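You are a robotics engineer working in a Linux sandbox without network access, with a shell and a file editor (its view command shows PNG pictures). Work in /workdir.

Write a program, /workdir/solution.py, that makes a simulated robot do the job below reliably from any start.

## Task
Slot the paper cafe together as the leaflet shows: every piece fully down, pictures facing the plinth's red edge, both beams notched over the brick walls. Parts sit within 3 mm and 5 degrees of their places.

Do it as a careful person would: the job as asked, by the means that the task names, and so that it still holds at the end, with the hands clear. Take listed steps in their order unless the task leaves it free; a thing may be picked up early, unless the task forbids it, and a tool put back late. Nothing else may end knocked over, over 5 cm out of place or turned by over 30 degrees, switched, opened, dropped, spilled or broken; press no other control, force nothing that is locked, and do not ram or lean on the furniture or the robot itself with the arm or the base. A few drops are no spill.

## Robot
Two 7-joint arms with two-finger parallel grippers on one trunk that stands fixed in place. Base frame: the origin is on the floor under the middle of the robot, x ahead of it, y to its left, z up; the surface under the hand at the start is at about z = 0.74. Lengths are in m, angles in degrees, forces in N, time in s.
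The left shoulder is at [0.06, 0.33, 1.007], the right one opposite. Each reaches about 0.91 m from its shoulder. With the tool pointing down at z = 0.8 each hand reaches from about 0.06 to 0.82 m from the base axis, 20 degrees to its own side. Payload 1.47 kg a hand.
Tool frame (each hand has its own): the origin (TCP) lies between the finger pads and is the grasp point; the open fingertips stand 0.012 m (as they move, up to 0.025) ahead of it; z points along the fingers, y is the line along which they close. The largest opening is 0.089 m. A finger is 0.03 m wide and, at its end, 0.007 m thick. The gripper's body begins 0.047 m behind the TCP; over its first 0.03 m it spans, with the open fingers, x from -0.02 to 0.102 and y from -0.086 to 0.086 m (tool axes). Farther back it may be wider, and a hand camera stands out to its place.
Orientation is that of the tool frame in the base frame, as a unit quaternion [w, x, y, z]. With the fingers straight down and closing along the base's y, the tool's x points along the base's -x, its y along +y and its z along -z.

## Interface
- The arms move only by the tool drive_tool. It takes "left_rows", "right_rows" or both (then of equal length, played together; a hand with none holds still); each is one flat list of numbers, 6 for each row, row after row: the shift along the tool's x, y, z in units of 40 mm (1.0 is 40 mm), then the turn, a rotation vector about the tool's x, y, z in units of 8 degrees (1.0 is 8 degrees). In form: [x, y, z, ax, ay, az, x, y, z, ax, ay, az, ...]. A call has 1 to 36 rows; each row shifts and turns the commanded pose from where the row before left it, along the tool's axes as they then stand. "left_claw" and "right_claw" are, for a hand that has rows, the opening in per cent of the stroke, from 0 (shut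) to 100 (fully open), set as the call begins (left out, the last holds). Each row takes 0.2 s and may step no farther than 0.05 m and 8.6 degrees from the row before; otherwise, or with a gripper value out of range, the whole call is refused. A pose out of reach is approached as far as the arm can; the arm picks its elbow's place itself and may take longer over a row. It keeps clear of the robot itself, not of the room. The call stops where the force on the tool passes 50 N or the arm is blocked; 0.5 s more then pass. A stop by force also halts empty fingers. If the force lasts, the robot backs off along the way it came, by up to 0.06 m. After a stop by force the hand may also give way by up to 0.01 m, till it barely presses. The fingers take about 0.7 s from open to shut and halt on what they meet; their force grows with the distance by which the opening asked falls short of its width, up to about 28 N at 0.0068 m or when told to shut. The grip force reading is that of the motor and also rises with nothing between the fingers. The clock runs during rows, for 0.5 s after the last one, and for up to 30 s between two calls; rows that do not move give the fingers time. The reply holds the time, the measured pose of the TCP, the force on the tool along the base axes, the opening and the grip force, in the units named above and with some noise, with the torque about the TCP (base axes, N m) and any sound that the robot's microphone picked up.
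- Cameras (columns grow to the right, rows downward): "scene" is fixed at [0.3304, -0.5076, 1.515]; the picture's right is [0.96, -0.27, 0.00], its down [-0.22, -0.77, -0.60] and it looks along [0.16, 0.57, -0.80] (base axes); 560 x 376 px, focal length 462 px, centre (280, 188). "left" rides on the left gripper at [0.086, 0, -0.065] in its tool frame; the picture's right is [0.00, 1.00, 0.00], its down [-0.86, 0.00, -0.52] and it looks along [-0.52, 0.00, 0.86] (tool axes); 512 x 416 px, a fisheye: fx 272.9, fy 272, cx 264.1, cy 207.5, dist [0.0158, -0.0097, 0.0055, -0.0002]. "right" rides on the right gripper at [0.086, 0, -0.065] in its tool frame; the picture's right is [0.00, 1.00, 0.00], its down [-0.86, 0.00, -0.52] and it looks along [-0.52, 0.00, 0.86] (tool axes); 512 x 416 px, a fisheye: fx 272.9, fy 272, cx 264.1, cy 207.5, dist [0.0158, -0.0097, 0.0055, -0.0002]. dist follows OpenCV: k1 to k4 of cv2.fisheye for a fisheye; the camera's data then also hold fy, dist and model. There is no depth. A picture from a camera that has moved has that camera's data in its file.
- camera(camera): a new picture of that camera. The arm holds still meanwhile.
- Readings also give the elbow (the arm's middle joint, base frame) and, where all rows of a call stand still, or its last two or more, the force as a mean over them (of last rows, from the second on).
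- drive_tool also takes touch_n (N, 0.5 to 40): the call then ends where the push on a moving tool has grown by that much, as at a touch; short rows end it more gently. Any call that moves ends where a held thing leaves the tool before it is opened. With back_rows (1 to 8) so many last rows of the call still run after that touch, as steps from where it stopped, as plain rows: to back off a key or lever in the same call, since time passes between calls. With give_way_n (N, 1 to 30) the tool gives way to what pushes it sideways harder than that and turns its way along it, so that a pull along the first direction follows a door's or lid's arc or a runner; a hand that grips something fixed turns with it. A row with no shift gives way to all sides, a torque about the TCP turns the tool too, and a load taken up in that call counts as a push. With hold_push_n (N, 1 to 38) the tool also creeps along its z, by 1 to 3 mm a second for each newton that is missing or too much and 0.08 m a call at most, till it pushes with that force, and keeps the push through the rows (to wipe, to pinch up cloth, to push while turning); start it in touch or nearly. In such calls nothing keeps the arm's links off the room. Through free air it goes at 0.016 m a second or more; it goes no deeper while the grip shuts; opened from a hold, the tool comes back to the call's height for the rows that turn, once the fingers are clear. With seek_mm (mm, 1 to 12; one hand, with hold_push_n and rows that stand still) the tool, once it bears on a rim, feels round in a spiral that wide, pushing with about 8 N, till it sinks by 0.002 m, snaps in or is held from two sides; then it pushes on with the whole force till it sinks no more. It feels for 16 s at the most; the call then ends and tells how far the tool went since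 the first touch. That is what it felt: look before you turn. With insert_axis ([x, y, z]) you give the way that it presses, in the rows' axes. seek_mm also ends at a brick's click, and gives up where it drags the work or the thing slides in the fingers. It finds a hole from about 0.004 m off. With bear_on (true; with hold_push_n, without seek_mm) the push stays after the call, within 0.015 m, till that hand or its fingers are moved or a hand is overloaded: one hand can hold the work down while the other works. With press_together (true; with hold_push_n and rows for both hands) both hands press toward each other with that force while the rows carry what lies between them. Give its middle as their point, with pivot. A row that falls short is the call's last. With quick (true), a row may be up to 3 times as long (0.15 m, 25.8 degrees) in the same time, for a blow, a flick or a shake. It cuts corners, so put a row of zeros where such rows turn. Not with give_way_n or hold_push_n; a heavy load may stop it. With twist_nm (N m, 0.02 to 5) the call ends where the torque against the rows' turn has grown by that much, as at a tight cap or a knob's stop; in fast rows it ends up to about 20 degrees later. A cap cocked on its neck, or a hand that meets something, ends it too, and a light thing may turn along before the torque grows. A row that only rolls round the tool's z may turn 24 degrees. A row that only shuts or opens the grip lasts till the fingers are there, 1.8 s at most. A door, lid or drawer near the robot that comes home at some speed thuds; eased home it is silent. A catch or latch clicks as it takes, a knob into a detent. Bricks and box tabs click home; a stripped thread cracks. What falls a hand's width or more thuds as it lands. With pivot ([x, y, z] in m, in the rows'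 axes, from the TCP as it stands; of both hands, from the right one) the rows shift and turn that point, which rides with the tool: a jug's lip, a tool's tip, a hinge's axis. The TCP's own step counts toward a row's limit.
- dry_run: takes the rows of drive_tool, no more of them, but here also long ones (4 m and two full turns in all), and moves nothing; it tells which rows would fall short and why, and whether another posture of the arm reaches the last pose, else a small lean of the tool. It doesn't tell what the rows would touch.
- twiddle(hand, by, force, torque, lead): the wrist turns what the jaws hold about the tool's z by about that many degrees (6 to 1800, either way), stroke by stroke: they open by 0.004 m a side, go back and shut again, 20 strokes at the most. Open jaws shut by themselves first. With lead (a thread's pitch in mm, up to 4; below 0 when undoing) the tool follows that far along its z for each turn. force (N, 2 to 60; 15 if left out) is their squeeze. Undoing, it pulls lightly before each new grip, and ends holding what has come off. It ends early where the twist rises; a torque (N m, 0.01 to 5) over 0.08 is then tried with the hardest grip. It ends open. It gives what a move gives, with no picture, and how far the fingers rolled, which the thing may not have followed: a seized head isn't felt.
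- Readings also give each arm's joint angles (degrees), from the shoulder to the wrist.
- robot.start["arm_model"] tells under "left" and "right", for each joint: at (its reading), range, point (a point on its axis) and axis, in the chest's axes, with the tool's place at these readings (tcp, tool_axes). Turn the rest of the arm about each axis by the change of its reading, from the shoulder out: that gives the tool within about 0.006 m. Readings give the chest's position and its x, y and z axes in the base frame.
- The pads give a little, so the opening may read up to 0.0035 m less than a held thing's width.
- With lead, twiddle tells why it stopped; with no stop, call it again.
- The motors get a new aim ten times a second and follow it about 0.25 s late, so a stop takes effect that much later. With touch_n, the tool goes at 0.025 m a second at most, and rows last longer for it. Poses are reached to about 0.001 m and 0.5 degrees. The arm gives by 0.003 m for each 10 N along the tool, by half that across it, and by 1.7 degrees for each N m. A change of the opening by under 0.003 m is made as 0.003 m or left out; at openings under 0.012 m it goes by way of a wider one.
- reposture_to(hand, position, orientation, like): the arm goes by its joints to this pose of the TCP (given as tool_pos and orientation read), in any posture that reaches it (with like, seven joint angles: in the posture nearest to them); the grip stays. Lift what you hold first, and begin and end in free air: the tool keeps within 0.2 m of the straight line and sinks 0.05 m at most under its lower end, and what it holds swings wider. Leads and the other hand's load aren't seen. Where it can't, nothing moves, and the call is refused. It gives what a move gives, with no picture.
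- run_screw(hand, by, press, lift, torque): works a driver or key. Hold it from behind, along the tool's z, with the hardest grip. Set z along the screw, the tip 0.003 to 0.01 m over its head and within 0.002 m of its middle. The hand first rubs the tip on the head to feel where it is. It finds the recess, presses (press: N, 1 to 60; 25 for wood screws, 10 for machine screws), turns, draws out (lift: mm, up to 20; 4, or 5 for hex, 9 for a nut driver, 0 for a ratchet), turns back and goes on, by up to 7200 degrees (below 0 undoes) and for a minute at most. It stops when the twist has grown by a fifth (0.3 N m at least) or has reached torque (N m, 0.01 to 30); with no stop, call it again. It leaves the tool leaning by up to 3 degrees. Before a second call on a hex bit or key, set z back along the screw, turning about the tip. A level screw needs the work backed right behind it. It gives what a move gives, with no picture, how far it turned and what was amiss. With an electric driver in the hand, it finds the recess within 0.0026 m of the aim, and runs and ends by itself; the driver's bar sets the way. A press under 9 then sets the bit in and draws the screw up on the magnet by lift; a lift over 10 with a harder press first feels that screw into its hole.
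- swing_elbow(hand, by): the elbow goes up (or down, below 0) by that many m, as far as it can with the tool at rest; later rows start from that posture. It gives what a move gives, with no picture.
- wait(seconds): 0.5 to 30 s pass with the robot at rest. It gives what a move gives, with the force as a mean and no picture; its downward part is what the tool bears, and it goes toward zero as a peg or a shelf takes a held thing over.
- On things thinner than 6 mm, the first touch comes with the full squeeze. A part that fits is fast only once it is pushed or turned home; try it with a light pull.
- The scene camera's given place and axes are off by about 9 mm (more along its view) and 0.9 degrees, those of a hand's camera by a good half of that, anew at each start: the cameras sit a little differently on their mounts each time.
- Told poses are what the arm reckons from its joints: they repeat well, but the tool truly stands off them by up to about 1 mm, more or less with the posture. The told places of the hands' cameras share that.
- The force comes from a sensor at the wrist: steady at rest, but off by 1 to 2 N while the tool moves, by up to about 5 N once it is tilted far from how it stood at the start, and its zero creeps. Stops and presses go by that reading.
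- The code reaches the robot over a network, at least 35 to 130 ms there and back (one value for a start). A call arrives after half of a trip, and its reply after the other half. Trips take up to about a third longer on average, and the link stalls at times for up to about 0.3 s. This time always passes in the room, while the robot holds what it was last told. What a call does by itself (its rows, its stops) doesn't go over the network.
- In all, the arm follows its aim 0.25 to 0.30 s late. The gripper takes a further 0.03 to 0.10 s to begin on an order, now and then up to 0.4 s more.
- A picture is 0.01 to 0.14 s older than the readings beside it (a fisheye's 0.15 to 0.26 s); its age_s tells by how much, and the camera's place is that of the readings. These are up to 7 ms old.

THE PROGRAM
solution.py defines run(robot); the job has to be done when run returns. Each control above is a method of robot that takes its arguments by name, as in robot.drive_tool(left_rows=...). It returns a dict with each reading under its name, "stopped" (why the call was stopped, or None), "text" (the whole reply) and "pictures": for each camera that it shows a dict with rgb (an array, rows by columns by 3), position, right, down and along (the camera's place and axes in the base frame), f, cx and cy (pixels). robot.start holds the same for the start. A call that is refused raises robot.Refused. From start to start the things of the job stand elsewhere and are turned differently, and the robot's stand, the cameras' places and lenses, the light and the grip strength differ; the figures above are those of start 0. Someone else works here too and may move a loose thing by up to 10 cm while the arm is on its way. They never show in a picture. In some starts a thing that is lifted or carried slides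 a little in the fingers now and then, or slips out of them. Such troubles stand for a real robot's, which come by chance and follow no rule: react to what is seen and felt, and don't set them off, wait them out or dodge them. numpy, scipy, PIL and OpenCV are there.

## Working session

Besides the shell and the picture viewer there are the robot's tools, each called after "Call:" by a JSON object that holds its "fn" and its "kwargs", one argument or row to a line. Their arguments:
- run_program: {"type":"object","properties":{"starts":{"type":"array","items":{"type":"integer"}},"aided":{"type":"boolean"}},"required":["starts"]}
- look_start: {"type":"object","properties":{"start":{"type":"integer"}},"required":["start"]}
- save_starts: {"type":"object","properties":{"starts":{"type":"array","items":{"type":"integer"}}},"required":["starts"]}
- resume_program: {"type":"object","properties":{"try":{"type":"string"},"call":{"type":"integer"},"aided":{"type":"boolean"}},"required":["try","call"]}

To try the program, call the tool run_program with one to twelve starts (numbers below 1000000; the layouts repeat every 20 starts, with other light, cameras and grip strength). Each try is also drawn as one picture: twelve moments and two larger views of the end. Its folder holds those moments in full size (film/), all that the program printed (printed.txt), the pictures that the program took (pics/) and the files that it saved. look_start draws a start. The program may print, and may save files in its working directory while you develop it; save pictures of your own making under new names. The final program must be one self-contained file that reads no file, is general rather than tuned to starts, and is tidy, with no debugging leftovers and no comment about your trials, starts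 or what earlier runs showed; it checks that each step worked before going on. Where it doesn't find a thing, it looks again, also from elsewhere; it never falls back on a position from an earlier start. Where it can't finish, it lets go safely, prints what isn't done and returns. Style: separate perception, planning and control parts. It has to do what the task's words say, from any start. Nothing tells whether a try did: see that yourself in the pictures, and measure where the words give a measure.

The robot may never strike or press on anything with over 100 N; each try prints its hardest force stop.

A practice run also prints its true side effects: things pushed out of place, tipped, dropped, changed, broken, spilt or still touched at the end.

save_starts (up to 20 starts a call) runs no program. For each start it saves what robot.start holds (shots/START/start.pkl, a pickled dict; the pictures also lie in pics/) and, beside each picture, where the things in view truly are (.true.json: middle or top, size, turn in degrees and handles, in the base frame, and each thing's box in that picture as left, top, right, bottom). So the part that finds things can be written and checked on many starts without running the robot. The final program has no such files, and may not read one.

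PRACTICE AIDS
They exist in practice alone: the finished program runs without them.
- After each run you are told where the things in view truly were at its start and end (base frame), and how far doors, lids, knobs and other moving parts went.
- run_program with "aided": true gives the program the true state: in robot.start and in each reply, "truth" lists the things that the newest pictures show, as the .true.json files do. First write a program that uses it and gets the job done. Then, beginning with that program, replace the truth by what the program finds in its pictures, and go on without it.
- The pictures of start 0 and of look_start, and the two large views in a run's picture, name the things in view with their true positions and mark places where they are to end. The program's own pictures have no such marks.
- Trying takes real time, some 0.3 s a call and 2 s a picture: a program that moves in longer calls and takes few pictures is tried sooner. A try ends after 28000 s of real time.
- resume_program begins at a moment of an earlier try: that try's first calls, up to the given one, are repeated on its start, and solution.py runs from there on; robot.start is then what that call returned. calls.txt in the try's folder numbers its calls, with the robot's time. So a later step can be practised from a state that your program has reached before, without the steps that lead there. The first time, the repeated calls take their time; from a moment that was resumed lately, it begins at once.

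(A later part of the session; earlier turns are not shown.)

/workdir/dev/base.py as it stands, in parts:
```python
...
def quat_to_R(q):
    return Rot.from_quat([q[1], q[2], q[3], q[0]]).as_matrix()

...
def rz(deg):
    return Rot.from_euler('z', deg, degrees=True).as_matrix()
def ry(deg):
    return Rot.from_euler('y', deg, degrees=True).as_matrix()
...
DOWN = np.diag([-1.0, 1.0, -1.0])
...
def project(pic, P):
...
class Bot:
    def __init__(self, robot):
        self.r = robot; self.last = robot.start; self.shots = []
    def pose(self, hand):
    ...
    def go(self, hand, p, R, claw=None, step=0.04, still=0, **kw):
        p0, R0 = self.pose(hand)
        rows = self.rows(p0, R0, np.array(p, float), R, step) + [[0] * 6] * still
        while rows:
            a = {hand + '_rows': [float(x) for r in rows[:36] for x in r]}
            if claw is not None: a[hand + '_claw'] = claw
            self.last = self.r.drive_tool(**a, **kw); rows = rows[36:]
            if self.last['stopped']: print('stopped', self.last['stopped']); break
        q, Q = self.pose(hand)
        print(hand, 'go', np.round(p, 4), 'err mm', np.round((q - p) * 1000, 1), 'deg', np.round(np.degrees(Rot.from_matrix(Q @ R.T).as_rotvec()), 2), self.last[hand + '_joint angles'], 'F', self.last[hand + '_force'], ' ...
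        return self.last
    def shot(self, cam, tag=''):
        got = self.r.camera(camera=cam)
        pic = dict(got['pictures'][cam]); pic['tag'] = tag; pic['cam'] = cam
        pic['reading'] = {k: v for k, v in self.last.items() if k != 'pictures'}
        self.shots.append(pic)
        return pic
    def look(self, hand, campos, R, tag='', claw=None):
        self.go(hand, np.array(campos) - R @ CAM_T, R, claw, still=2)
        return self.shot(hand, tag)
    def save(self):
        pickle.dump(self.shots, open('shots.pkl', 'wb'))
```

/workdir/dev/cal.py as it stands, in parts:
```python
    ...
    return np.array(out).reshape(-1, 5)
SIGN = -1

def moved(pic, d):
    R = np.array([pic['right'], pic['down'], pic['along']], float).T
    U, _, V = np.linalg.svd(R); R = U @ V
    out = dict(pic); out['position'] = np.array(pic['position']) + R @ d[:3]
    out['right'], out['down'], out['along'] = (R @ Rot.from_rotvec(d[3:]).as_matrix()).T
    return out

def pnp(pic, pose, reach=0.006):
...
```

Call:
{"fn": "run_program", "kwargs": {
  "starts": [0]
}}

```text
start 0: the program ran to its end; ended at 92 s after 81 calls; force stops 0; side effects: none; picture: runs/005_start0/film.png
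truly, at the start (base frame, m): espresso machine cutout middle [0.45, -0.115, 0.787], turned -90.0 degrees; dresser cutout middle [0.45, -0.205, 0.79], turned -90.0 degrees; counter cutout middle [0.45, 0.315, 0.781], turned -90.0 degrees; pot plant cutout middle [0.45, 0.22, 0.783], turned -90.0 degrees; red chair cutout middle [0.375, -0.105, 0.778], turned -90.0 degrees; round table cutout middle [0.375, 0.35, 0.776], turned -90.0 degrees; blue chair cutout middle [0.375, 0.22, 0.778], turned -90.0 degrees; flower box cutout middle [0.375, -0.21, 0.771], turned -90.0 degrees; chalkboard cutout middle [0.375, 0.282, 0.775], turned -90.0 degrees; striped wall cutout middle [0.547, 0.06, 0.807], turned -90.0 degrees; brick wall cutout middle [0.54, 0.282, 0.807], turned -90.0 degrees; brick wall cutout middle [0.54, -0.162, 0.807], turned -90.0 degrees; bunting beam cutout middle [0.31, 0.282, 0.764], turned -90.0 degrees; awning beam cutout middle [0.31, -0.162, 0.77], turned -90.0 degrees; chequered plinth middle [0.42, 0.06, 0.759], turned -90.0 degrees; blue project board middle [0.425, 0.06, 0.751], turned -90.0 degrees
truly, at the end (base frame, m): espresso machine cutout middle [0.45, -0.115, 0.787], turned -90.0 degrees; dresser cutout middle [0.45, -0.205, 0.79], turned -90.0 degrees; counter cutout middle [0.45, 0.315, 0.781], turned -90.0 degrees; pot plant cutout middle [0.45, 0.22, 0.783], turned -90.0 degrees; red chair cutout middle [0.375, -0.105, 0.778], turned -90.0 degrees; round table cutout middle [0.375, 0.35, 0.776], turned -90.0 degrees; blue chair cutout middle [0.375, 0.22, 0.778], turned -90.0 degrees; flower box cutout middle [0.375, -0.21, 0.771], turned -90.0 degrees; chalkboard cutout middle [0.375, 0.282, 0.775], turned -90.0 degrees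; striped wall cutout middle [0.547, 0.06, 0.807], turned -90.0 degrees; brick wall cutout middle [0.54, 0.282, 0.807], turned -90.0 degrees; brick wall cutout middle [0.54, -0.162, 0.807], turned -90.0 degrees; bunting beam cutout middle [0.31, 0.282, 0.764], turned -90.0 degrees; awning beam cutout middle [0.31, -0.162, 0.77], turned -90.0 degrees; chequered plinth middle [0.42, 0.06, 0.759], turned -90.0 degrees; blue project board middle [0.425, 0.06, 0.751], turned -90.0 degrees
08 -0.08  0.32] [50.6, 9.6, -9.9, 124.8, 2.0, 45.8, -50.3] F [0.0, 0.4, 0.1] gap 0.0128 0.1 t 58.8
left go [0.42  0.06  0.907] err mm [ 0.5 -0.2 -0.1] deg [ 0.13  0.04 -0.33] [44.7, -4.2, -12.3, 134.8, 17.3, 42.6, -70.1] F [-0.4, 0.5, -0.7] gap 0.0128 0.0 t 60.2
left go [0.42  0.06  0.917] err mm [0.2 0.4 0.2] deg [ 0.02 -0.26  0.23] [43.3, -0.5, -6.4, 126.2, -0.4, 54.3, -7.7] F [-0.1, 0.3, 0.1] gap 0.0128 0.1 t 62.4
left go [0.42  0.06  0.917] err mm [-0.5 -0.2  0.3] deg [-0.11  0.11  0.  ] [42.2, -0.4, -5.3, 126.0, 0.1, 54.5, 36.9] F [-0.4, 0.3, 0.3] gap 0.0128 0.0 t 64.7
left go [0.42  0.06  0.967] err mm [ 0.1 -0.1 -0.6] deg [-0.16  0.    0.  ] [42.1, -3.6, -5.1, 121.1, -0.3, 62.4, -52.9] F [-0.1, 0.1, 0.0] gap 0.0128 0.0 t 68.1
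left go [0.4  0.28 1.  ] err mm [ 0.2 -1.2  0.8] deg [ 0.04 -0.11  0.03] [38.5, -28.8, -25.2, 135.7, -12.6, 71.1, -114.8] F [-0.5, 0.3, 0.5] gap 0.0128 0.1 t 70.7
right go [0.47 0.   0.96] err mm [-0.5  0.6 -0.4] deg [0.06 0.15 0.13] [32.6, 11.3, 6.8, 104.3, -1.3, 64.6, -5.3] F [-0.1, -0.3, -0.2] gap 0.0128 0.1 t 73.8
right go [0.47 0.06 0.96] err mm [ 0.6 -0.5  1.1] deg [-0.11 -0.23 -0.11] [39.9, 18.8, 4.3, 93.8, -1.7, 67.4, 44.8] F [0.0, -0.5, -0.1] gap 0.0 23.0 t 75.6
left go [0.28 0.2  1.  ] err mm [-0.6  0.7  0.6] deg [ 0.11  0.   -0.34] [53.1, -47.8, -16.7, 148.3, -12.7, 78.7, -136.0] F [-0.5, 0.4, 0.0] gap 0.0888 0.0 t 77.4
right go [0.47 0.06 0.96] err mm [-0.1  0.3 -0.2] deg [-0.11 -0.23 -0.  ] [40.0, 18.8, 4.4, 94.0, -1.7, 67.2, 44.7] F [0.0, -0.2, 0.1] gap 0.0 22.9 t 79.0
left go [0.3277 0.06   1.0055] err mm [-0.4 -0.1 -0.3] deg [0.07 0.01 0.15] [46.0, -34.8, 13.2, 151.8, -37.2, 46.0, -98.9] F [0.3, 1.4, 0.6] gap 0.0888 0.2 t 82.0
right go [0.47 0.06 0.96] err mm [-0.2 -0.6 -0.4] deg [-0.    0.34 -0.  ] [39.7, 18.9, 4.4, 93.8, -1.3, 67.6, 44.3] F [-0.2, -0.3, 0.0] gap 0.0128 0.0 t 83.6
left go [0.3277 0.06   1.0055] err mm [ 0.5  0.4 -0.5] deg [0.18 0.01 0.19] [45.9, -34.8, 13.0, 151.9, -37.4, 45.9, -99.1] F [0.2, 1.3, 0.6] gap 0.0888 0.1 t 84.8
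right go [0.47 0.06 0.96] err mm [-0.1  0.4 -0.2] deg [-0.11 -0.23 -0.  ] [39.9, 18.8, 4.4, 93.9, -1.7, 67.2, 44.7] F [-0.2, -0.2, 0.1] gap 0.0268 0.0 t 86.5
left go [0.3277 0.06   1.0055] err mm [-0.3 -0.3  0.5] deg [ 0.12  0.01 -0.32] [46.2, -35.1, 12.9, 152.0, -37.2, 45.8, -99.6] F [0.3, 1.2, 0.7] gap 0.0888 0.1 t 87.7
right go [0.47 0.06 0.96] err mm [0.  0.2 0.3] deg [ 0.16  0.   -0.32] [29.8, 19.4, 16.2, 93.8, -5.6, 67.5, -42.5] F [-0.4, -0.5, 0.4] gap 0.0 22.8 t 91.6
```

```bash
cd /workdir; head -31 runs/005_start0/printed.txt | cut -c1-170; python3 -c "
import pickle, cv2, numpy as np
S=pickle.load(open('runs/005_start0/shots.pkl','rb'))
S=[s for s in S if s['tag']!='cal']
ims=[s['rgb'][::-1,::-1,::-1] for s in S]
ims=[(255*(i/255.)**0.7).astype(np.uint8) for i in ims]
ims=[ims[k] for k in (0,2,6,1,3,5)]
cv2.imwrite('view/a.png',cv2.resize(np.vstack([np.hstack(ims[r*3:r*3+3]) for r in range(2)]),None,fx=1.2,fy=1.2))
"
```

```text
right go [ 0.4  -0.25  1.  ] err mm [-1.2 -0.1 -0.3] deg [ 0.23 -0.11  0.11] [16.4, -25.0, -2.8, 135.7, -1.1, 69.2, -165.8] F [-0.2, 0.0, -0.2] gap 0.0888 0.1 t 2.0
[37.8, -26.8, -21.0, 135.3, -9.8, 70.1, -157.8] 8.7 None
right go [0.42  0.06  0.967] err mm [ 0.6 -0.3 -0.1] deg [ 0.    0.   -0.23] [31.6, 12.2, 17.2, 102.5, -3.9, 65.9, -129.9] F [-0.1, -0.3, -0.2] gap 0.0128 0.1 t 11.2
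right go [0.44  0.09  0.897] err mm [-1.  0.  0.] deg [ 0.11 -0.11  0.34] [33.3, 22.7, 17.0, 100.0, -7.6, 58.3, -127.3] F [0.0, 0.2, 0.2] gap 0.0128 0.1 t 12.7
right go [0.42  0.06  0.917] err mm [ 0.7  0.1 -0.2] deg [-0.04 -0.11  0.08] [36.1, 14.6, 12.1, 107.4, -3.7, 58.3, -85.3] F [0.1, -0.4, 0.2] gap 0.0128 0.1 t 14.9
right go [0.42  0.06  0.967] err mm [ 0.5 -0.1  0.6] deg [ 0.   -0.16 -0.  ] [39.4, 11.8, 8.7, 102.4, -2.0, 65.9, -41.3] F [0.1, -0.3, 0.1] gap 0.0128 0.0 t 17.1
right go [0.45  0.06  0.887] err mm [-0.7 -0.2 -1. ] deg [-0.    0.32 -0.  ] [37.8, 20.3, 8.0, 104.5, -3.1, 55.7, -42.9] F [-0.2, -0.2, 0.1] gap 0.0128 0.1 t 18.8
right go [0.38  0.09  0.887] err mm [-0.2  0.1  1. ] deg [-0.08  0.08 -0.  ] [42.7, 16.1, 10.9, 110.4, -3.8, 54.0, -34.6] F [-0.1, -0.2, 0.2] gap 0.0128 0.1 t 20.2
right go [0.42  0.02  0.857] err mm [-0.1 -0.1  0.2] deg [-0.08  0.08 -0.  ] [36.3, 14.1, 8.3, 118.6, -2.8, 47.6, -43.7] F [-0.2, 0.0, 0.2] gap 0.0128 0.0 t 21.8
right go [0.42  0.06  0.907] err mm [ 0.5 -0.4 -0.2] deg [-0.13 -0.06 -0.17] [32.3, 8.9, 12.1, 120.2, 13.2, 41.3, -55.0] F [-0.2, 0.2, -0.2] gap 0.0128 0.1 t 23.3
right go [0.42  0.06  0.917] err mm [-0.4  0.5 -0.5] deg [ 0.13 -0.32  0.03] [40.8, 14.2, 7.2, 107.9, -2.2, 57.8, 4.0] F [-0.3, -0.3, 0.2] gap 0.0128 0.1 t 25.5
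right go [0.42  0.06  0.917] err mm [-0.5 -0.6  0. ] deg [ 0.23  0.11 -0.  ] [47.8, 14.0, -0.6, 107.9, 0.5, 58.1, 47.0] F [0.1, -0.1, 0.3] gap 0.0128 0.0 t 27.7
right go [0.42  0.06  0.967] err mm [0.7 0.3 0.7] deg [ 0.   -0.16 -0.16] [39.1, 11.8, 9.0, 102.4, -2.1, 65.8, -41.1] F [-0.2, -0.2, 0.0] gap 0.0128 0.0 t 31.2
right go [0.42  0.06  0.967] err mm [-0.3  0.8 -0.5] deg [-0.32  0.49  0.4 ] [39.1, 12.3, 9.1, 101.7, -1.9, 66.7, -41.7] F [-0.1, -0.3, 0.1] gap 0.0128 0.1 t 32.0
right go [0.42  0.06  0.967] err mm [ 0.6 -0.7  0.9] deg [ 0.08 -0.08 -0.08] [39.0, 11.6, 9.0, 102.6, -2.0, 65.8, -41.2] F [-0.3, 0.0, -0.1] gap 0.0128 0.1 t 32.8
right go [0.42  0.06  0.967] err mm [-0.7 -0.4 -0.3] deg [ 0.   -0.16 -0.08] [39.1, 11.6, 9.0, 102.8, -2.1, 65.6, -41.1] F [-0.3, -0.2, 0.1] gap 0.0128 0.0 t 33.6
zero [0.4195, 0.0595, 0.9668] [0.001, 0.708, 0.707, 0.001] 34.3
zero [0.4195, 0.0595, 0.9668] [0.001, 0.708, 0.707, 0.001] 35.1
zero [0.4195, 0.0595, 0.9668] [0.001, 0.708, 0.707, 0.001] 35.9
0.2mm [0.4195, 0.0595, 0.9668] [0.001, 0.708, 0.707, 0.001]
0.2mm [0.4195, 0.0595, 0.9668] [0.001, 0.708, 0.707, 0.001]
0.2mm [0.4209, 0.0606, 0.9666] [0.001, 0.708, 0.707, 0.001]
0.2mm [0.4208, 0.0606, 0.9667] [0.001, 0.708, 0.707, 0.001]
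0.2mm [0.4208, 0.0606, 0.9667] [0.001, 0.708, 0.707, 0.001]
0.2mm [0.4208, 0.0606, 0.9667] [0.001, 0.708, 0.707, 0.001]
10mm [0.4211, 0.0606, 0.9566] [0.001, 0.708, 0.707, 0.001]
10mm [0.4206, 0.0602, 0.9665] [0.0, 0.708, 0.707, 0.001]
10mm [0.421, 0.0605, 0.957] [0.0, 0.708, 0.707, 0.001]
10mm [0.4205, 0.0598, 0.9665] [0.001, 0.708, 0.707, 0.001]
right go [ 0.4  -0.28  1.  ] err mm [-0.4 -0.1 -0.9] deg [ 0.04  0.11 -0.03] [26.4, -26.9, -15.4, 136.3, -7.3, 70.0, -119.8] F [-0.2, -0.1, 0.1] gap 0.0128 0.1 t 46.2
left go [0.42  0.06  0.967] err mm [-0.3  0.4 -0.8] deg [0.23 0.11 0.  ] [47.1, -3.5, -10.0, 120.9, -0.7, 62.7, -142.5] F [-0.2, 0.4, -0.4] gap 0.0128 0.1 t 48.2
```

View /workdir/view/a.png

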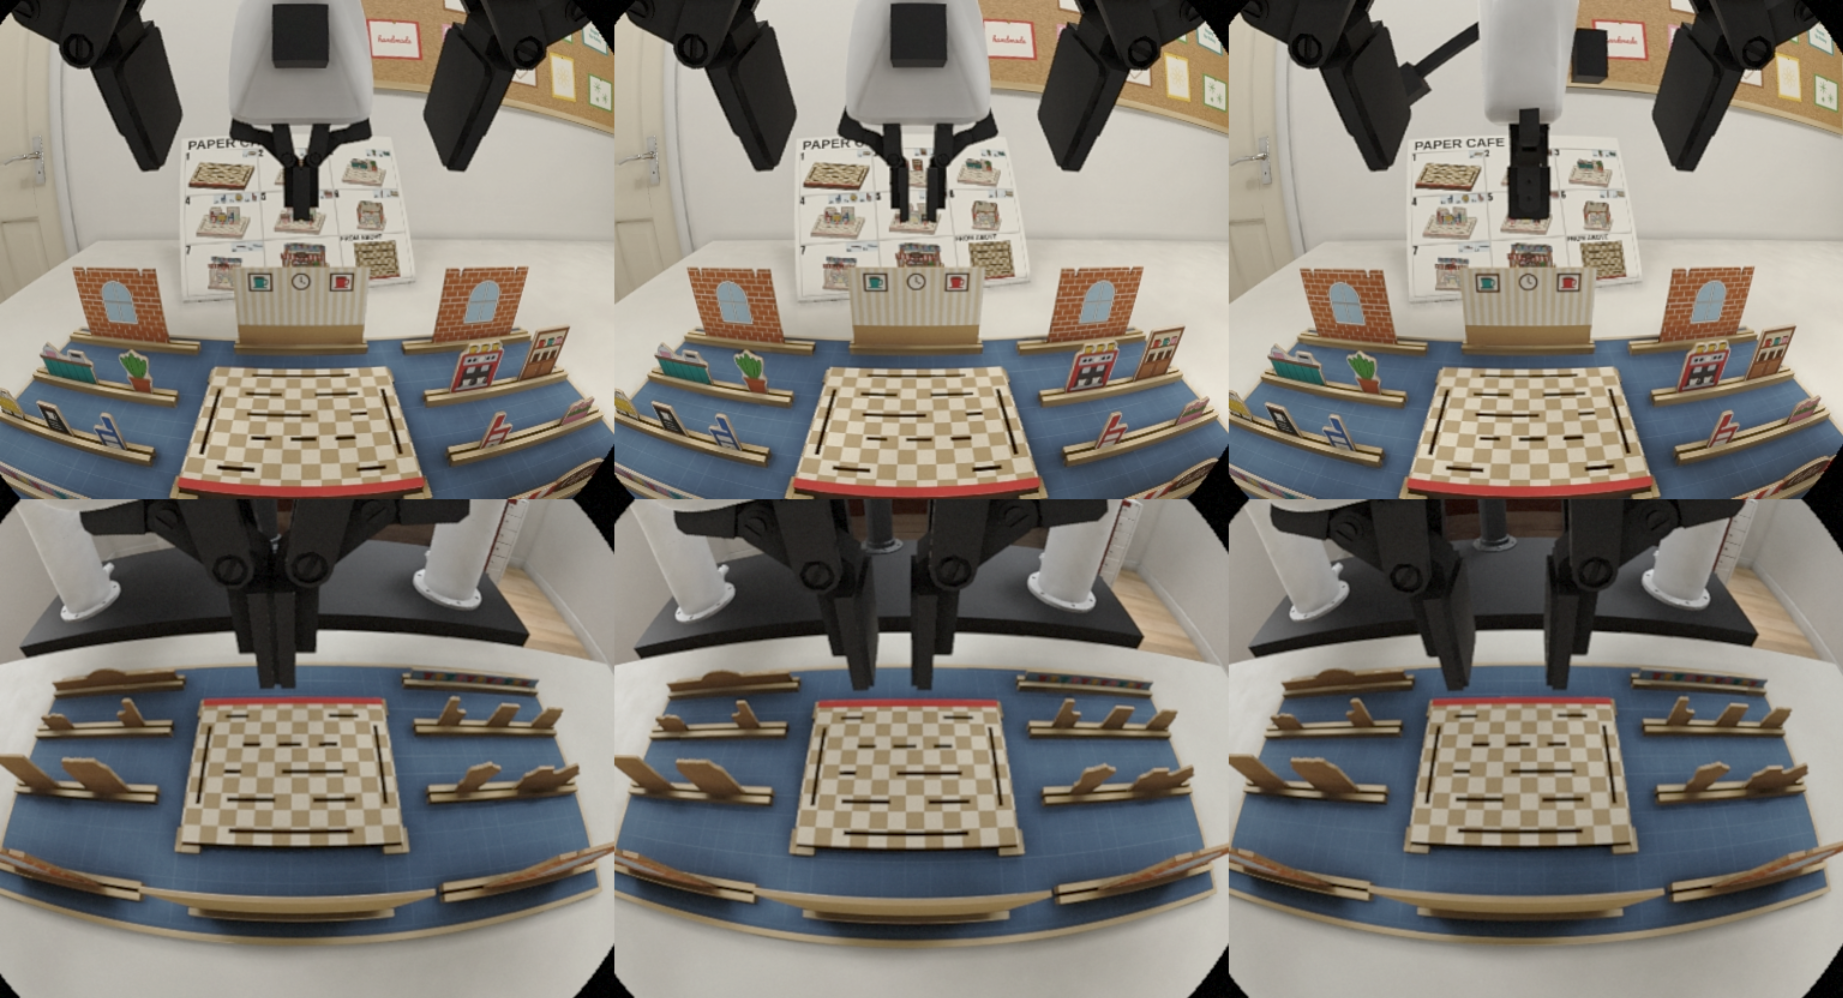

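```bash
cd /workdir; sed -i 's/^SIGN = -1/SIGN = 1/' dev/cal.py; cat > /tmp/t.py <<'EOF'
exec(open('dev/base.py').read()); exec(open('dev/cal.py').read())
np.set_printoptions(precision=2,suppress=True,linewidth=200)
S=pickle.load(open('runs/005_start0/shots.pkl','rb'))
pose=np.array([0.42,0.06,0.767,0])
for hand in ('right','left'):
    D=[];d0=np.zeros(6)
    for s in S:
        if s['tag']=='cal' and s['cam']==hand:
            p=None
            for dd in ([[-0.001,0,0]] if 0 else [[0,0,0],[.005,0,0],[-.005,0,0],[0,.005,0],[0,-.005,0],[.005,.005,0],[-.005,-.005,0],[.005,-.005,0],[-.005,.005,0]]):
                p,o,e=pnp(moved(s,np.r_[dd,0,0,0]),pose,0.004)
                if p is not None and len(o)>35 and np.linalg.norm(p['position']-s['position'])<0.012: break
            D.append((s,o)); 
            Rt=quat_to_R(s['reading'][hand+'_orientation'])
            print(len(o),round(e,3),Rt.T@(p['position']-s['position'])*1000, Rt.T@(s['position']-s['reading'][hand+'_tool_pos'])*1000)
    def lens(s,x):
        s=dict(s); s['f']+=x[0]; s['fy']+=x[1]; s['cx']+=x[2]; s['cy']+=x[3]; s['dist']=s['dist']+np.array([x[4],x[5],0,0]); return s
    def f(x):
        return np.concatenate([(project(moved(lens(s,x[:6]),x[6+6*i:12+6*i]),o[:,:3]+pose[:3])-o[:,3:]).ravel() for i,(s,o) in enumerate(D)])
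    r=least_squares(f,np.zeros(6+6*len(D)),loss='soft_l1',f_scale=0.2,x_scale='jac')
    print('lens',r.x[:4],r.x[4:6]*1000,np.sqrt(np.mean(r.fun**2)))
    L=r.x[:6]; V=r.x[6:].reshape(-1,6)
    def g(x):
        return np.concatenate([(project(moved(lens(s,L),x[:6]),o[:,:3]@rz(x[9]).T+pose[:3]+x[6:9])-o[:,3:]).ravel() for i,(s,o) in enumerate(D)])
    r=least_squares(g,np.zeros(10),x_scale='jac')
    print('mount',r.x[:3]*1000,np.degrees(r.x[3:6]),'plinth',r.x[6:9]*1000,r.x[9],np.sqrt(np.mean(r.fun**2)))
    for (s,o),v in zip(D,V):
        a=moved(s,v); b=moved(s,r.x[:6])
        Ra=np.array([a['right'],a['down'],a['along']]).T; Rb=np.array([b['right'],b['down'],b['along']]).T
        q=Rb.T@(np.array(s['reading'][hand+'_tool_pos'])-b['position'])
        print('  true-told TCP',(a['position']+Ra@q-s['reading'][hand+'_tool_pos'])*1000,np.degrees(Rot.from_matrix(Ra@Rb.T).as_rotvec()))
EOF
python3 /tmp/t.py
```

```text
71 0.181 [ 4.98 -7.04  3.18] [ 86.3   -0.55 -64.2 ]
73 0.2 [ 4.29 -7.06  2.95] [ 85.78  -0.36 -63.97]
64 0.078 [ 4.43 -7.11  3.24] [ 85.8   -0.33 -64.16]
66 0.142 [ 4.72 -7.44  2.87] [ 85.8    0.18 -63.7 ]
65 0.137 [ 4.11 -7.38  3.05] [ 85.9    0.34 -64.2 ]
56 0.099 [ 4.58 -7.45  3.37] [ 85.71   0.01 -63.92]
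67 0.171 [ 4.37 -7.41  2.98] [ 85.61   0.11 -63.82]
62 0.164 [ 4.42 -7.21  3.01] [ 85.56  -0.01 -63.88]
68 0.137 [ 4.11 -7.43  3.19] [ 86.06   0.76 -63.92]
66 0.129 [ 3.73 -7.1   2.82] [ 86.47   0.64 -64.08]
66 0.141 [ 4.12 -7.87  3.13] [ 85.9    0.24 -64.  ]
lens [1.3  1.36 0.15 0.7 ] [-3.07  0.95] 0.14797594696656757
mount [-7.44 -5.82 -0.06] [-0.54  0.5   0.15] plinth [ 0.26  0.02 -0.61] 0.061282512023818084 0.1841342310600601
  true-told TCP [-0.49  0.21  1.  ] [-0.04 -0.07 -0.08]
  true-told TCP [0.03 0.3  0.49] [-0.12  0.16 -0.04]
  true-told TCP [0.01 0.06 0.5 ] [-0.06  0.12 -0.1 ]
  true-told TCP [-0.13  0.33  1.19] [-0.03 -0.   -0.08]
  true-told TCP [-0.06 -0.29  0.54] [ 0.03  0.1  -0.09]
  true-told TCP [-0.26  0.14  0.37] [-0.06 -0.03 -0.05]
  true-told TCP [-0.16 -0.16  0.48] [ 0.05  0.07 -0.07]
  true-told TCP [ 0.04 -0.03  0.76] [ 0.03  0.11 -0.04]
  true-told TCP [-0.37 -0.04  0.62] [ 0.02  0.02 -0.11]
  true-told TCP [-0.5  -0.13  0.76] [ 0.05 -0.16 -0.09]
  true-told TCP [-0.37 -0.17  0.8 ] [ 0.06 -0.03  0.01]
69 0.15 [-0.88  0.95  5.83] [ 86.63   0.36 -64.03]
69 0.181 [-1.81  1.27  5.83] [ 86.8    0.79 -64.01]
65 0.079 [-1.04  0.95  5.73] [ 86.36   0.88 -64.16]
67 0.142 [-0.31  0.79  5.72] [ 85.8   0.3 -64.1]
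63 0.105 [-0.37  0.84  5.72] [ 85.8    0.56 -64.1 ]
65 0.108 [-0.72  1.42  5.56] [ 85.8    0.58 -64.1 ]
51 0.175 [-0.63  1.48  6.31] [ 85.71   0.39 -63.92]
58 0.115 [-0.42  0.99  6.04] [ 85.5    0.57 -64.  ]
67 0.132 [-0.27  1.54  5.68] [ 85.61  -0.02 -63.75]
65 0.103 [-0.05  2.22  5.98] [ 85.87  -0.57 -64.07]
65 0.117 [-0.73  1.03  5.45] [ 86.08   0.5  -63.86]
lens [ 1.55  1.78 -0.62 -0.1 ] [-4.05 -1.54] 0.1294376431126809
mount [ 2.01 -2.58  5.44] [0.41 0.15 0.06] plinth [-0.54  0.63 -1.14] -0.033660815772033385 0.22591551571895585
  true-told TCP [-0.65 -1.01  1.58] [ 0.13 -0.25  0.01]
  true-told TCP [ 0.35 -0.74  1.01] [ 0.01 -0.1   0.04]
  true-told TCP [ 0.38 -1.01  1.31] [ 0.15 -0.07  0.09]
  true-told TCP [ 1.04 -1.36  1.49] [0.13 0.15 0.12]
  true-told TCP [ 1.12 -1.05  1.13] [0.14 0.1  0.04]
  true-told TCP [ 0.52 -0.78  1.09] [0.07 0.08 0.01]
  true-told TCP [ 0.45 -0.58  0.64] [0.21 0.05 0.03]
  true-told TCP [ 0.92 -0.92  1.23] [0.1  0.1  0.04]
  true-told TCP [ 1.11 -0.64  1.36] [0.04 0.15 0.09]
  true-told TCP [ 1.31 -0.43  1.26] [-0.13  0.27  0.11]
  true-told TCP [ 0.97 -1.03  1.68] [0.07 0.1  0.03]
```

```bash
cd /workdir/dev && cat > ex3.py <<'EOF'

def run(robot):
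    b = Bot(robot)
    R = rz(-90) @ DOWN
    b.go('right', [0.45, 0.0, 0.90], R, claw=15)
    log = []
    cmd = np.zeros(3)
    def step(d, n=1, still=0, tag='', **kw):
        nonlocal cmd
        rows = [list(R.T @ np.array(d) / 40 / n) + [0, 0, 0]] * n + [[0] * 6] * still
        r = robot.drive_tool(right_rows=[float(x) for q in rows for x in q], **kw)
        cmd = cmd + d
        log.append((tag, np.array(d), cmd.copy(), np.array(r['right_tool_pos']) * 1000, r['right_orientation'], r['right_joint angles'], r['t']))
    for k in range(10): step([0.3, 0, 0], tag='x+')
    for k in range(10): step([-0.3, 0, 0], tag='x-')
    for k in range(8): step([0, 0.3, 0], tag='y+')
    for k in range(8): step([0, -0.3, 0], tag='y-')
    for k in range(10): step([0, 0, -1], tag='z-')
    step([0, 0, 10], tag='up')
    for k in range(6):
        step([0, 0, -8], n=2, tag='down', touch_n=3); step([0, 0, 8], tag='up')
    for k in range(6):
        step([0.2, 0, -8], n=2, tag='downx'); step([0, 0, 8], tag='up')
    for k in range(6):
        step([0, 0.2, -8], n=2, tag='downy'); step([0, 0, 8], tag='up')
    pickle.dump(log, open('log.pkl', 'wb'))
EOF
cat base.py ex3.py > ../solution.py
```

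```text
(no output)
```

Call:
{"fn": "run_program", "kwargs": {
  "starts": [0]
}}

```text
start 0: the program ran to its end; ended at 71 s after 84 calls; force stops 0; side effects: none; picture: runs/006_start0/film.png
truly, at the start (base frame, m): espresso machine cutout middle [0.45, -0.115, 0.787], turned -90.0 degrees; dresser cutout middle [0.45, -0.205, 0.79], turned -90.0 degrees; counter cutout middle [0.45, 0.315, 0.781], turned -90.0 degrees; pot plant cutout middle [0.45, 0.22, 0.783], turned -90.0 degrees; red chair cutout middle [0.375, -0.105, 0.778], turned -90.0 degrees; round table cutout middle [0.375, 0.35, 0.776], turned -90.0 degrees; blue chair cutout middle [0.375, 0.22, 0.778], turned -90.0 degrees; flower box cutout middle [0.375, -0.21, 0.771], turned -90.0 degrees; chalkboard cutout middle [0.375, 0.282, 0.775], turned -90.0 degrees; striped wall cutout middle [0.547, 0.06, 0.807], turned -90.0 degrees; brick wall cutout middle [0.54, 0.282, 0.807], turned -90.0 degrees; brick wall cutout middle [0.54, -0.162, 0.807], turned -90.0 degrees; bunting beam cutout middle [0.31, 0.282, 0.764], turned -90.0 degrees; awning beam cutout middle [0.31, -0.162, 0.77], turned -90.0 degrees; chequered plinth middle [0.42, 0.06, 0.759], turned -90.0 degrees; blue project board middle [0.425, 0.06, 0.751], turned -90.0 degrees
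truly, at the end (base frame, m): espresso machine cutout middle [0.45, -0.115, 0.787], turned -90.0 degrees; dresser cutout middle [0.45, -0.205, 0.79], turned -90.0 degrees; counter cutout middle [0.45, 0.315, 0.781], turned -90.0 degrees; pot plant cutout middle [0.45, 0.22, 0.783], turned -90.0 degrees; red chair cutout middle [0.375, -0.105, 0.778], turned -90.0 degrees; round table cutout middle [0.375, 0.35, 0.776], turned -90.0 degrees; blue chair cutout middle [0.375, 0.22, 0.778], turned -90.0 degrees; flower box cutout middle [0.375, -0.21, 0.771], turned -90.0 degrees; chalkboard cutout middle [0.375, 0.282, 0.775], turned -90.0 degrees; striped wall cutout middle [0.547, 0.06, 0.807], turned -90.0 degrees; brick wall cutout middle [0.54, 0.282, 0.807], turned -90.0 degrees; brick wall cutout middle [0.54, -0.162, 0.807], turned -90.0 degrees; bunting beam cutout middle [0.31, 0.282, 0.764], turned -90.0 degrees; awning beam cutout middle [0.31, -0.162, 0.77], turned -90.0 degrees; chequered plinth middle [0.42, 0.06, 0.759], turned -90.0 degrees; blue project board middle [0.425, 0.06, 0.751], turned -90.0 degrees
right go [0.45 0.   0.9 ] err mm [-0.6 -0.3  0.2] deg [-0.16 -0.    0.16] [31.8, 11.9, 9.0, 113.8, -2.5, 54.6, -48.0] F [-0.1, -0.1, 0.1] gap 0.0128 0.1 t 3.0
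```

```bash
cd /workdir; python3 -c "
import pickle,numpy as np,glob
np.set_printoptions(precision=1,suppress=True,linewidth=200)
L=pickle.load(open(sorted(glob.glob('runs/*/log.pkl'))[-1],'rb'))
for tag,d,c,p,q,j,t in L: print(tag,c,p-[450,0,900],'err',p-[450,0,900]-c,j if tag[0]=='x' else '')
"
```

```text
x+ [0.3 0.  0. ] [ 0.5 -0.6  0.3] err [ 0.2 -0.6  0.3] [31.7, 11.9, 9.0, 113.7, -2.5, 54.6, -48.3]
x+ [0.6 0.  0. ] [ 0.4 -0.6  0.3] err [-0.2 -0.6  0.3] [31.7, 11.9, 9.0, 113.7, -2.5, 54.6, -48.3]
x+ [0.9 0.  0. ] [ 0.4 -0.6  0.3] err [-0.5 -0.6  0.3] [31.7, 11.9, 9.0, 113.7, -2.5, 54.6, -48.3]
x+ [1.2 0.  0. ] [1.6 0.  0.4] err [0.4 0.  0.4] [31.7, 12.2, 9.0, 113.4, -2.5, 54.7, -48.3]
x+ [1.5 0.  0. ] [1.7 0.  0.6] err [0.2 0.  0.6] [31.7, 12.2, 9.0, 113.4, -2.5, 54.6, -48.3]
x+ [1.8 0.  0. ] [1.7 0.  0.6] err [-0.1  0.   0.6] [31.7, 12.2, 9.0, 113.4, -2.5, 54.6, -48.3]
x+ [2.1 0.  0. ] [1.7 0.  0.6] err [-0.4  0.   0.6] [31.7, 12.2, 9.0, 113.4, -2.5, 54.6, -48.3]
x+ [2.4 0.  0. ] [ 2.7 -0.4  0.3] err [ 0.3 -0.4  0.3] [31.6, 12.3, 9.0, 113.3, -2.5, 54.7, -48.4]
x+ [2.7 0.  0. ] [ 2.6 -0.4  0.4] err [-0.1 -0.4  0.4] [31.6, 12.3, 9.0, 113.3, -2.5, 54.7, -48.4]
x+ [3. 0. 0.] [ 2.6 -0.3  0.4] err [-0.4 -0.3  0.4] [31.6, 12.3, 9.0, 113.3, -2.5, 54.7, -48.4]
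x- [2.7 0.  0. ] [ 2.6 -0.3  0.4] err [-0.1 -0.3  0.4] [31.6, 12.3, 9.0, 113.3, -2.5, 54.7, -48.4]
x- [2.4 0.  0. ] [ 2.6 -0.3  0.4] err [ 0.2 -0.3  0.4] [31.6, 12.3, 9.0, 113.3, -2.5, 54.7, -48.4]
x- [2.1 0.  0. ] [ 2.6 -0.3  0.4] err [ 0.5 -0.3  0.4] [31.6, 12.3, 9.0, 113.3, -2.5, 54.7, -48.4]
x- [1.8 0.  0. ] [1.8 0.3 0.4] err [-0.   0.3  0.4] [31.7, 12.1, 9.0, 113.4, -2.5, 54.6, -48.3]
x- [1.5 0.  0. ] [2.  0.1 0.3] err [0.5 0.1 0.3] [31.7, 12.2, 9.0, 113.4, -2.5, 54.6, -48.3]
x- [1.2 0.  0. ] [1.3 0.1 0.2] err [0.1 0.1 0.2] [31.7, 12.1, 9.0, 113.5, -2.5, 54.6, -48.3]
x- [0.9 0.  0. ] [ 1.  -0.1  0.5] err [ 0.1 -0.1  0.5] [31.7, 12.1, 9.0, 113.5, -2.5, 54.6, -48.3]
x- [0.6 0.  0. ] [ 1.  -0.1  0.4] err [ 0.4 -0.1  0.4] [31.7, 12.1, 9.0, 113.5, -2.5, 54.6, -48.3]
x- [0.3 0.  0. ] [-0.2  0.2  0.4] err [-0.5  0.2  0.4] [31.7, 12.0, 9.1, 113.7, -2.5, 54.6, -48.2]
x- [-0.  0.  0.] [ 0.  -0.   0.3] err [ 0.  -0.   0.3] [31.7, 12.0, 9.1, 113.7, -2.5, 54.6, -48.2]
y+ [-0.   0.3  0. ] [ 0.  -0.   0.3] err [ 0.  -0.3  0.3] 
y+ [-0.   0.6  0. ] [ 0.  -0.   0.3] err [ 0.  -0.6  0.3] 
y+ [-0.   0.9  0. ] [0.6 0.9 0.2] err [0.6 0.  0.2] 
y+ [-0.   1.2  0. ] [0.7 0.9 0.3] err [ 0.7 -0.3  0.3] 
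y+ [-0.   1.5  0. ] [-0.4  1.4  0.5] err [-0.4 -0.1  0.5] 
y+ [-0.   1.8  0. ] [-0.3  1.3  0.5] err [-0.3 -0.5  0.5] 
y+ [-0.   2.1  0. ] [-0.3  2.   0.4] err [-0.3 -0.1  0.4] 
y+ [-0.   2.4  0. ] [-0.2  1.9  0.5] err [-0.2 -0.5  0.5] 
y- [-0.   2.1  0. ] [-0.2  1.9  0.4] err [-0.2 -0.2  0.4] 
y- [-0.   1.8  0. ] [-0.2  1.9  0.4] err [-0.2  0.1  0.4] 
y- [-0.   1.5  0. ] [-0.2  0.9  0.4] err [-0.2 -0.6  0.4] 
y- [-0.   1.2  0. ] [-0.3  1.   0.3] err [-0.3 -0.2  0.3] 
y- [-0.   0.9  0. ] [-0.3  1.   0.3] err [-0.3  0.1  0.3] 
y- [-0.   0.6  0. ] [ 0.4 -0.   0.3] err [ 0.4 -0.6  0.3] 
y- [-0.   0.3  0. ] [ 0.3 -0.   0.4] err [ 0.3 -0.3  0.4] 
y- [-0. -0.  0.] [ 0.3 -0.   0.3] err [0.3 0.  0.3] 
z- [-0. -0. -1.] [ 0.3 -0.2 -0.9] err [ 0.3 -0.2  0.1] 
z- [-0. -0. -2.] [ 0.3 -0.2 -1.9] err [ 0.3 -0.2  0.1] 
z- [-0. -0. -3.] [ 0.2 -0.1 -3. ] err [ 0.2 -0.1  0. ] 
z- [-0. -0. -4.] [ 0.2 -0.2 -4.1] err [ 0.2 -0.2 -0.1] 
z- [-0. -0. -5.] [ 0.2 -0.1 -3.9] err [ 0.2 -0.1  1.1] 
z- [-0. -0. -6.] [ 0.5 -0.1 -6. ] err [ 0.5 -0.1  0. ] 
z- [-0. -0. -7.] [ 0.2 -0.2 -7.1] err [ 0.2 -0.2 -0.1] 
z- [-0. -0. -8.] [ 0.2 -0.1 -7. ] err [ 0.2 -0.1  1. ] 
z- [-0. -0. -9.] [ 0.4 -0.2 -8. ] err [ 0.4 -0.2  1. ] 
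z- [ -0.  -0. -10.] [ 0.  -0.2 -9.2] err [ 0.  -0.2  0.8] 
up [-0. -0.  0.] [-0.1 -0.3  0.3] err [-0.1 -0.3  0.3] 
down [-0. -0. -8.] [ 0.2 -0.2 -7.5] err [ 0.2 -0.2  0.5] 
up [-0. -0.  0.] [-0.1 -0.3  0.8] err [-0.1 -0.3  0.8] 
down [-0. -0. -8.] [-0.3 -0.5 -7.9] err [-0.3 -0.5  0.1] 
up [-0. -0.  0.] [-0.2  0.1 -0.1] err [-0.2  0.1 -0.1] 
down [-0. -0. -8.] [-0.2 -0.2 -8.1] err [-0.2 -0.2 -0.1] 
up [-0. -0.  0.] [-0.4  0.   1. ] err [-0.4  0.   1. ] 
down [-0. -0. -8.] [-0.2  0.1 -8.1] err [-0.2  0.1 -0.1] 
up [-0. -0.  0.] [-0.5 -0.2  0.9] err [-0.5 -0.2  0.9] 
down [-0. -0. -8.] [-0.1  0.1 -7.7] err [-0.1  0.1  0.3] 
up [-0. -0.  0.] [-0.5 -0.3  0.5] err [-0.5 -0.3  0.5] 
down [-0. -0. -8.] [-0.2 -0.2 -7.8] err [-0.2 -0.2  0.2] 
up [-0. -0.  0.] [-0.2 -0.1  0.1] err [-0.2 -0.1  0.1] 
downx [ 0.2 -0.  -8. ] [-0.4 -0.1 -8.2] err [-0.6 -0.1 -0.2] 
up [ 0.2 -0.   0. ] [ 0.5 -0.4  0.9] err [ 0.3 -0.4  0.9] 
downx [ 0.4 -0.  -8. ] [ 0.6 -0.4 -8.1] err [ 0.2 -0.4 -0.1] 
up [ 0.4 -0.   0. ] [0.5 0.2 1.2] err [0.1 0.2 1.2] 
downx [ 0.6 -0.  -8. ] [ 0.6  0.1 -7.5] err [0.  0.1 0.5] 
up [ 0.6 -0.   0. ] [ 0.5 -0.1  0.4] err [-0.1 -0.1  0.4] 
downx [ 0.8 -0.  -8. ] [ 0.5 -0.2 -7.9] err [-0.3 -0.2  0.1] 
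up [ 0.8 -0.   0. ] [ 0.6 -0.5  0.7] err [-0.2 -0.5  0.7] 
downx [ 1. -0. -8.] [ 0.6  0.3 -7.8] err [-0.4  0.3  0.2] 
up [ 1. -0.  0.] [ 1.5 -0.3  0.4] err [ 0.5 -0.3  0.4] 
downx [ 1.2 -0.  -8. ] [ 1.4 -0.4 -8.3] err [ 0.2 -0.4 -0.3] 
up [ 1.2 -0.   0. ] [ 1.4 -0.3  0.8] err [ 0.2 -0.3  0.8] 
downy [ 1.2  0.2 -8. ] [ 1.4 -0.2 -7.4] err [ 0.2 -0.4  0.6] 
up [1.2 0.2 0. ] [ 1.   0.1 -0.3] err [-0.2 -0.1 -0.3] 
downy [ 1.2  0.4 -8. ] [ 1.1  0.6 -7.6] err [-0.1  0.2  0.4] 
up [1.2 0.4 0. ] [0.6 0.2 0.2] err [-0.6 -0.2  0.2] 
downy [ 1.2  0.6 -8. ] [ 0.8  0.3 -7.7] err [-0.4 -0.3  0.3] 
up [1.2 0.6 0. ] [1.5 0.6 0.3] err [0.3 0.  0.3] 
downy [ 1.2  0.8 -8. ] [ 1.4  0.7 -7.8] err [ 0.2 -0.1  0.2] 
up [1.2 0.8 0. ] [1.2 0.2 0.7] err [-0.  -0.6  0.7] 
downy [ 1.2  1.  -8. ] [ 1.   0.7 -7.8] err [-0.2 -0.3  0.2] 
up [1.2 1.  0. ] [1.3 0.3 0.6] err [ 0.1 -0.7  0.6] 
downy [ 1.2  1.2 -8. ] [ 1.6  0.8 -7.7] err [ 0.4 -0.4  0.3] 
up [1.2 1.2 0. ] [ 1.1  1.1 -0.1] err [-0.1 -0.1 -0.1] 
```

```bash
cd /workdir/dev && python3 - <<'EOF'
s=open('base.py').read()
s=s.replace("""self.r = robot; self.last = robot.start; self.shots = []""","""self.r = robot; self.last = robot.start; self.shots = []; self.cmd = {}; self.quiet = False""")
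s=s.replace("""        p0, R0 = self.pose(hand)
        rows =""","""        p0, R0 = self.cmd.get(hand) or self.pose(hand)
        p = np.array(p, float); self.cmd[hand] = (p, R)
        rows =""")
s=s.replace("print('stopped', self.last['stopped']); break","print('stopped', self.last['stopped']); self.cmd.pop(hand); break")
s=s.replace("        print(hand, 'go',","        if not self.quiet or np.linalg.norm(q - p) > 0.002: print(hand, 'go',")
s+='''
KIT = {  # rail x, y, width, height, slot x, y
 'espresso': (0.03, -0.175, .051, .072, .036, .036), 'dresser': (0.03, -0.265, .053, .079, .036, -.034),
 'counter': (0.03, 0.255, .080, .059, .009, .020), 'plant': (0.03, 0.16, .031, .065, .009, -.052),
 'bluechair': (-0.045, 0.16, .024, .054, -.019, -.037), 'table': (-0.045, 0.29, .037, .050, -.019, -.002),
 'redchair': (-0.045, -0.165, .025, .055, -.019, .033), 'flowers': (-0.045, -0.27, .039, .040, -.052, .050),
 'chalkboard': (-0.045, 0.222, .031, .049, -.052, -.054), 'striped': (0.127, 0.0, .148, .112, .064, 0),
 'brickR': (0.12, -0.222, .12, .112, 0, -.08), 'brickL': (0.12, 0.222, .12, .112, 0, .08),
 'bunting': (-0.11, 0.222, .182, .027, .04, 0), 'awning': (-0.11, -0.222, .182, .038, -.04, 0)}
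'''
open('base.py','w').write(s)
EOF
cat > ex4.py <<'EOF'

def run(robot):
    b = Bot(robot); b.quiet = True
    C = np.array([0.57, -0.09, 0.767])
    b.go('left', [0.40, 0.28, 1.02], rz(45) @ DOWN)
    for hand, other, s in (('right', 'left', -1), ('left', 'right', 1)):
        R = rz(s * 90) @ DOWN
        for yaw, off in [(20, [0, 0, .16]), (60, [0, 0, .13]), (120, [0.0, 0, .15])]:
            b.go(hand, C + off, rz(s * yaw) @ DOWN, still=2, claw=15); b.shot(hand, 'cal')
        b.go(hand, C + [-0.05, s * 0.2, 0.2], rz(s * 45) @ DOWN)
        for dx, dz in ((0.02, 0.15), (-0.08, 0.10), (-0.15, 0.08), (-0.22, 0.07)):
            b.look(hand, C + [dx, s * 0.215, dz], ry(-25) @ DOWN, 'rail', claw=100)
        b.go(hand, [0.40, s * 0.28, 1.02], rz(s * 45) @ DOWN)
    for hand, other, s in (('right', 'left', -1), ('left', 'right', 1)):
        R = rz(s * 90) @ DOWN
        b.go(hand, [0.50, s * 0.28, 1.0], R, claw=15)
        b.look(other, [0.30, 0.0, 0.93], ry(-50) @ DOWN, 'bg', claw=100)
        for name, (x, y, w, h, _, _) in KIT.items():
            if (y > 0) != (s > 0): continue
            d = 0.009
            g = np.array([C[0] + x, C[1] + y, 0.751 + h + 0.025 - d])
            if name == 'redchair': g[1] += 0.015
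            if name == 'bluechair': g[1] -= 0.015
            up = np.array([g[0], g[1], g[2] + 0.13])
            b.go(hand, up, R, claw=15); b.go(hand, g, R, step=0.025)
            r = b.go(hand, g, R, claw=0, still=3)
            print(name, 'grip', r[hand + '_finger_gap'], r[hand + '_grasp_force'], r[hand + '_mean force'])
            b.go(hand, up, R, step=0.02)
            far = 0.475 if w < 0.1 else 0.50
            show = np.array([far, 0, 0.895 - h / 2 + h + 0.025 - d + 0.005])
            b.go(hand, [far + 0.05, 0, up[2] + 0.02], R)
            b.go(hand, show, R, still=2); b.shot(other, name); b.shot(hand, name + '_own')
            b.go(hand, show + [0.002, 0, 0], R @ ry(6), still=2); b.shot(other, name)
            if name in ('brickR', 'brickL', 'bunting'):
                b.go(hand, show + [0.1, 0, 0], R); b.go(hand, show + [0.1, 0, 0], R @ rz(90 * -s)); b.go(hand, show + [0.1, 0, 0], R @ rz(180 * -s))
                b.go(hand, show, R @ rz(180 * -s), still=2); b.shot(other, name + '_back')
                b.go(hand, show + [0.1, 0, 0], R @ rz(180 * -s)); b.go(hand, show + [0.1, 0, 0], R @ rz(90 * -s)); b.go(hand, show + [0.1, 0, 0], R)
            b.go(hand, [far + 0.05, 0, up[2] + 0.02], R)
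            b.go(hand, up, R); b.go(hand, g + [0, 0, 0.016], R)
            r = b.go(hand, g + [0, 0, -0.002], R, touch_n=3)
            print(name, 'back', np.round((np.array(r[hand + '_tool_pos']) - g) * 1000, 1), r[hand + '_force'])
            p = np.array(r[hand + '_tool_pos'])
            if p[2] - g[2] > 0.004:
                b.last = r = robot.drive_tool(**{hand + '_rows': [0] * 12}, hold_push_n=6, seek_mm=3); b.cmd.pop(hand, None)
                p = np.array(r[hand + '_tool_pos'])
                print(r['stopped'], np.round((p - g) * 1000, 1), [(k, v) for k, v in r.items() if not k.startswith(('left', 'right', 'chest', 'text'))])
            b.go(hand, p, R, claw=15, still=3)
            b.go(hand, up, R)
        b.go(other, [0.35, -s * 0.28, 1.02], DOWN)
    b.save()
EOF
cat base.py ex4.py > ../solution.py
```

```text
(no output)
```

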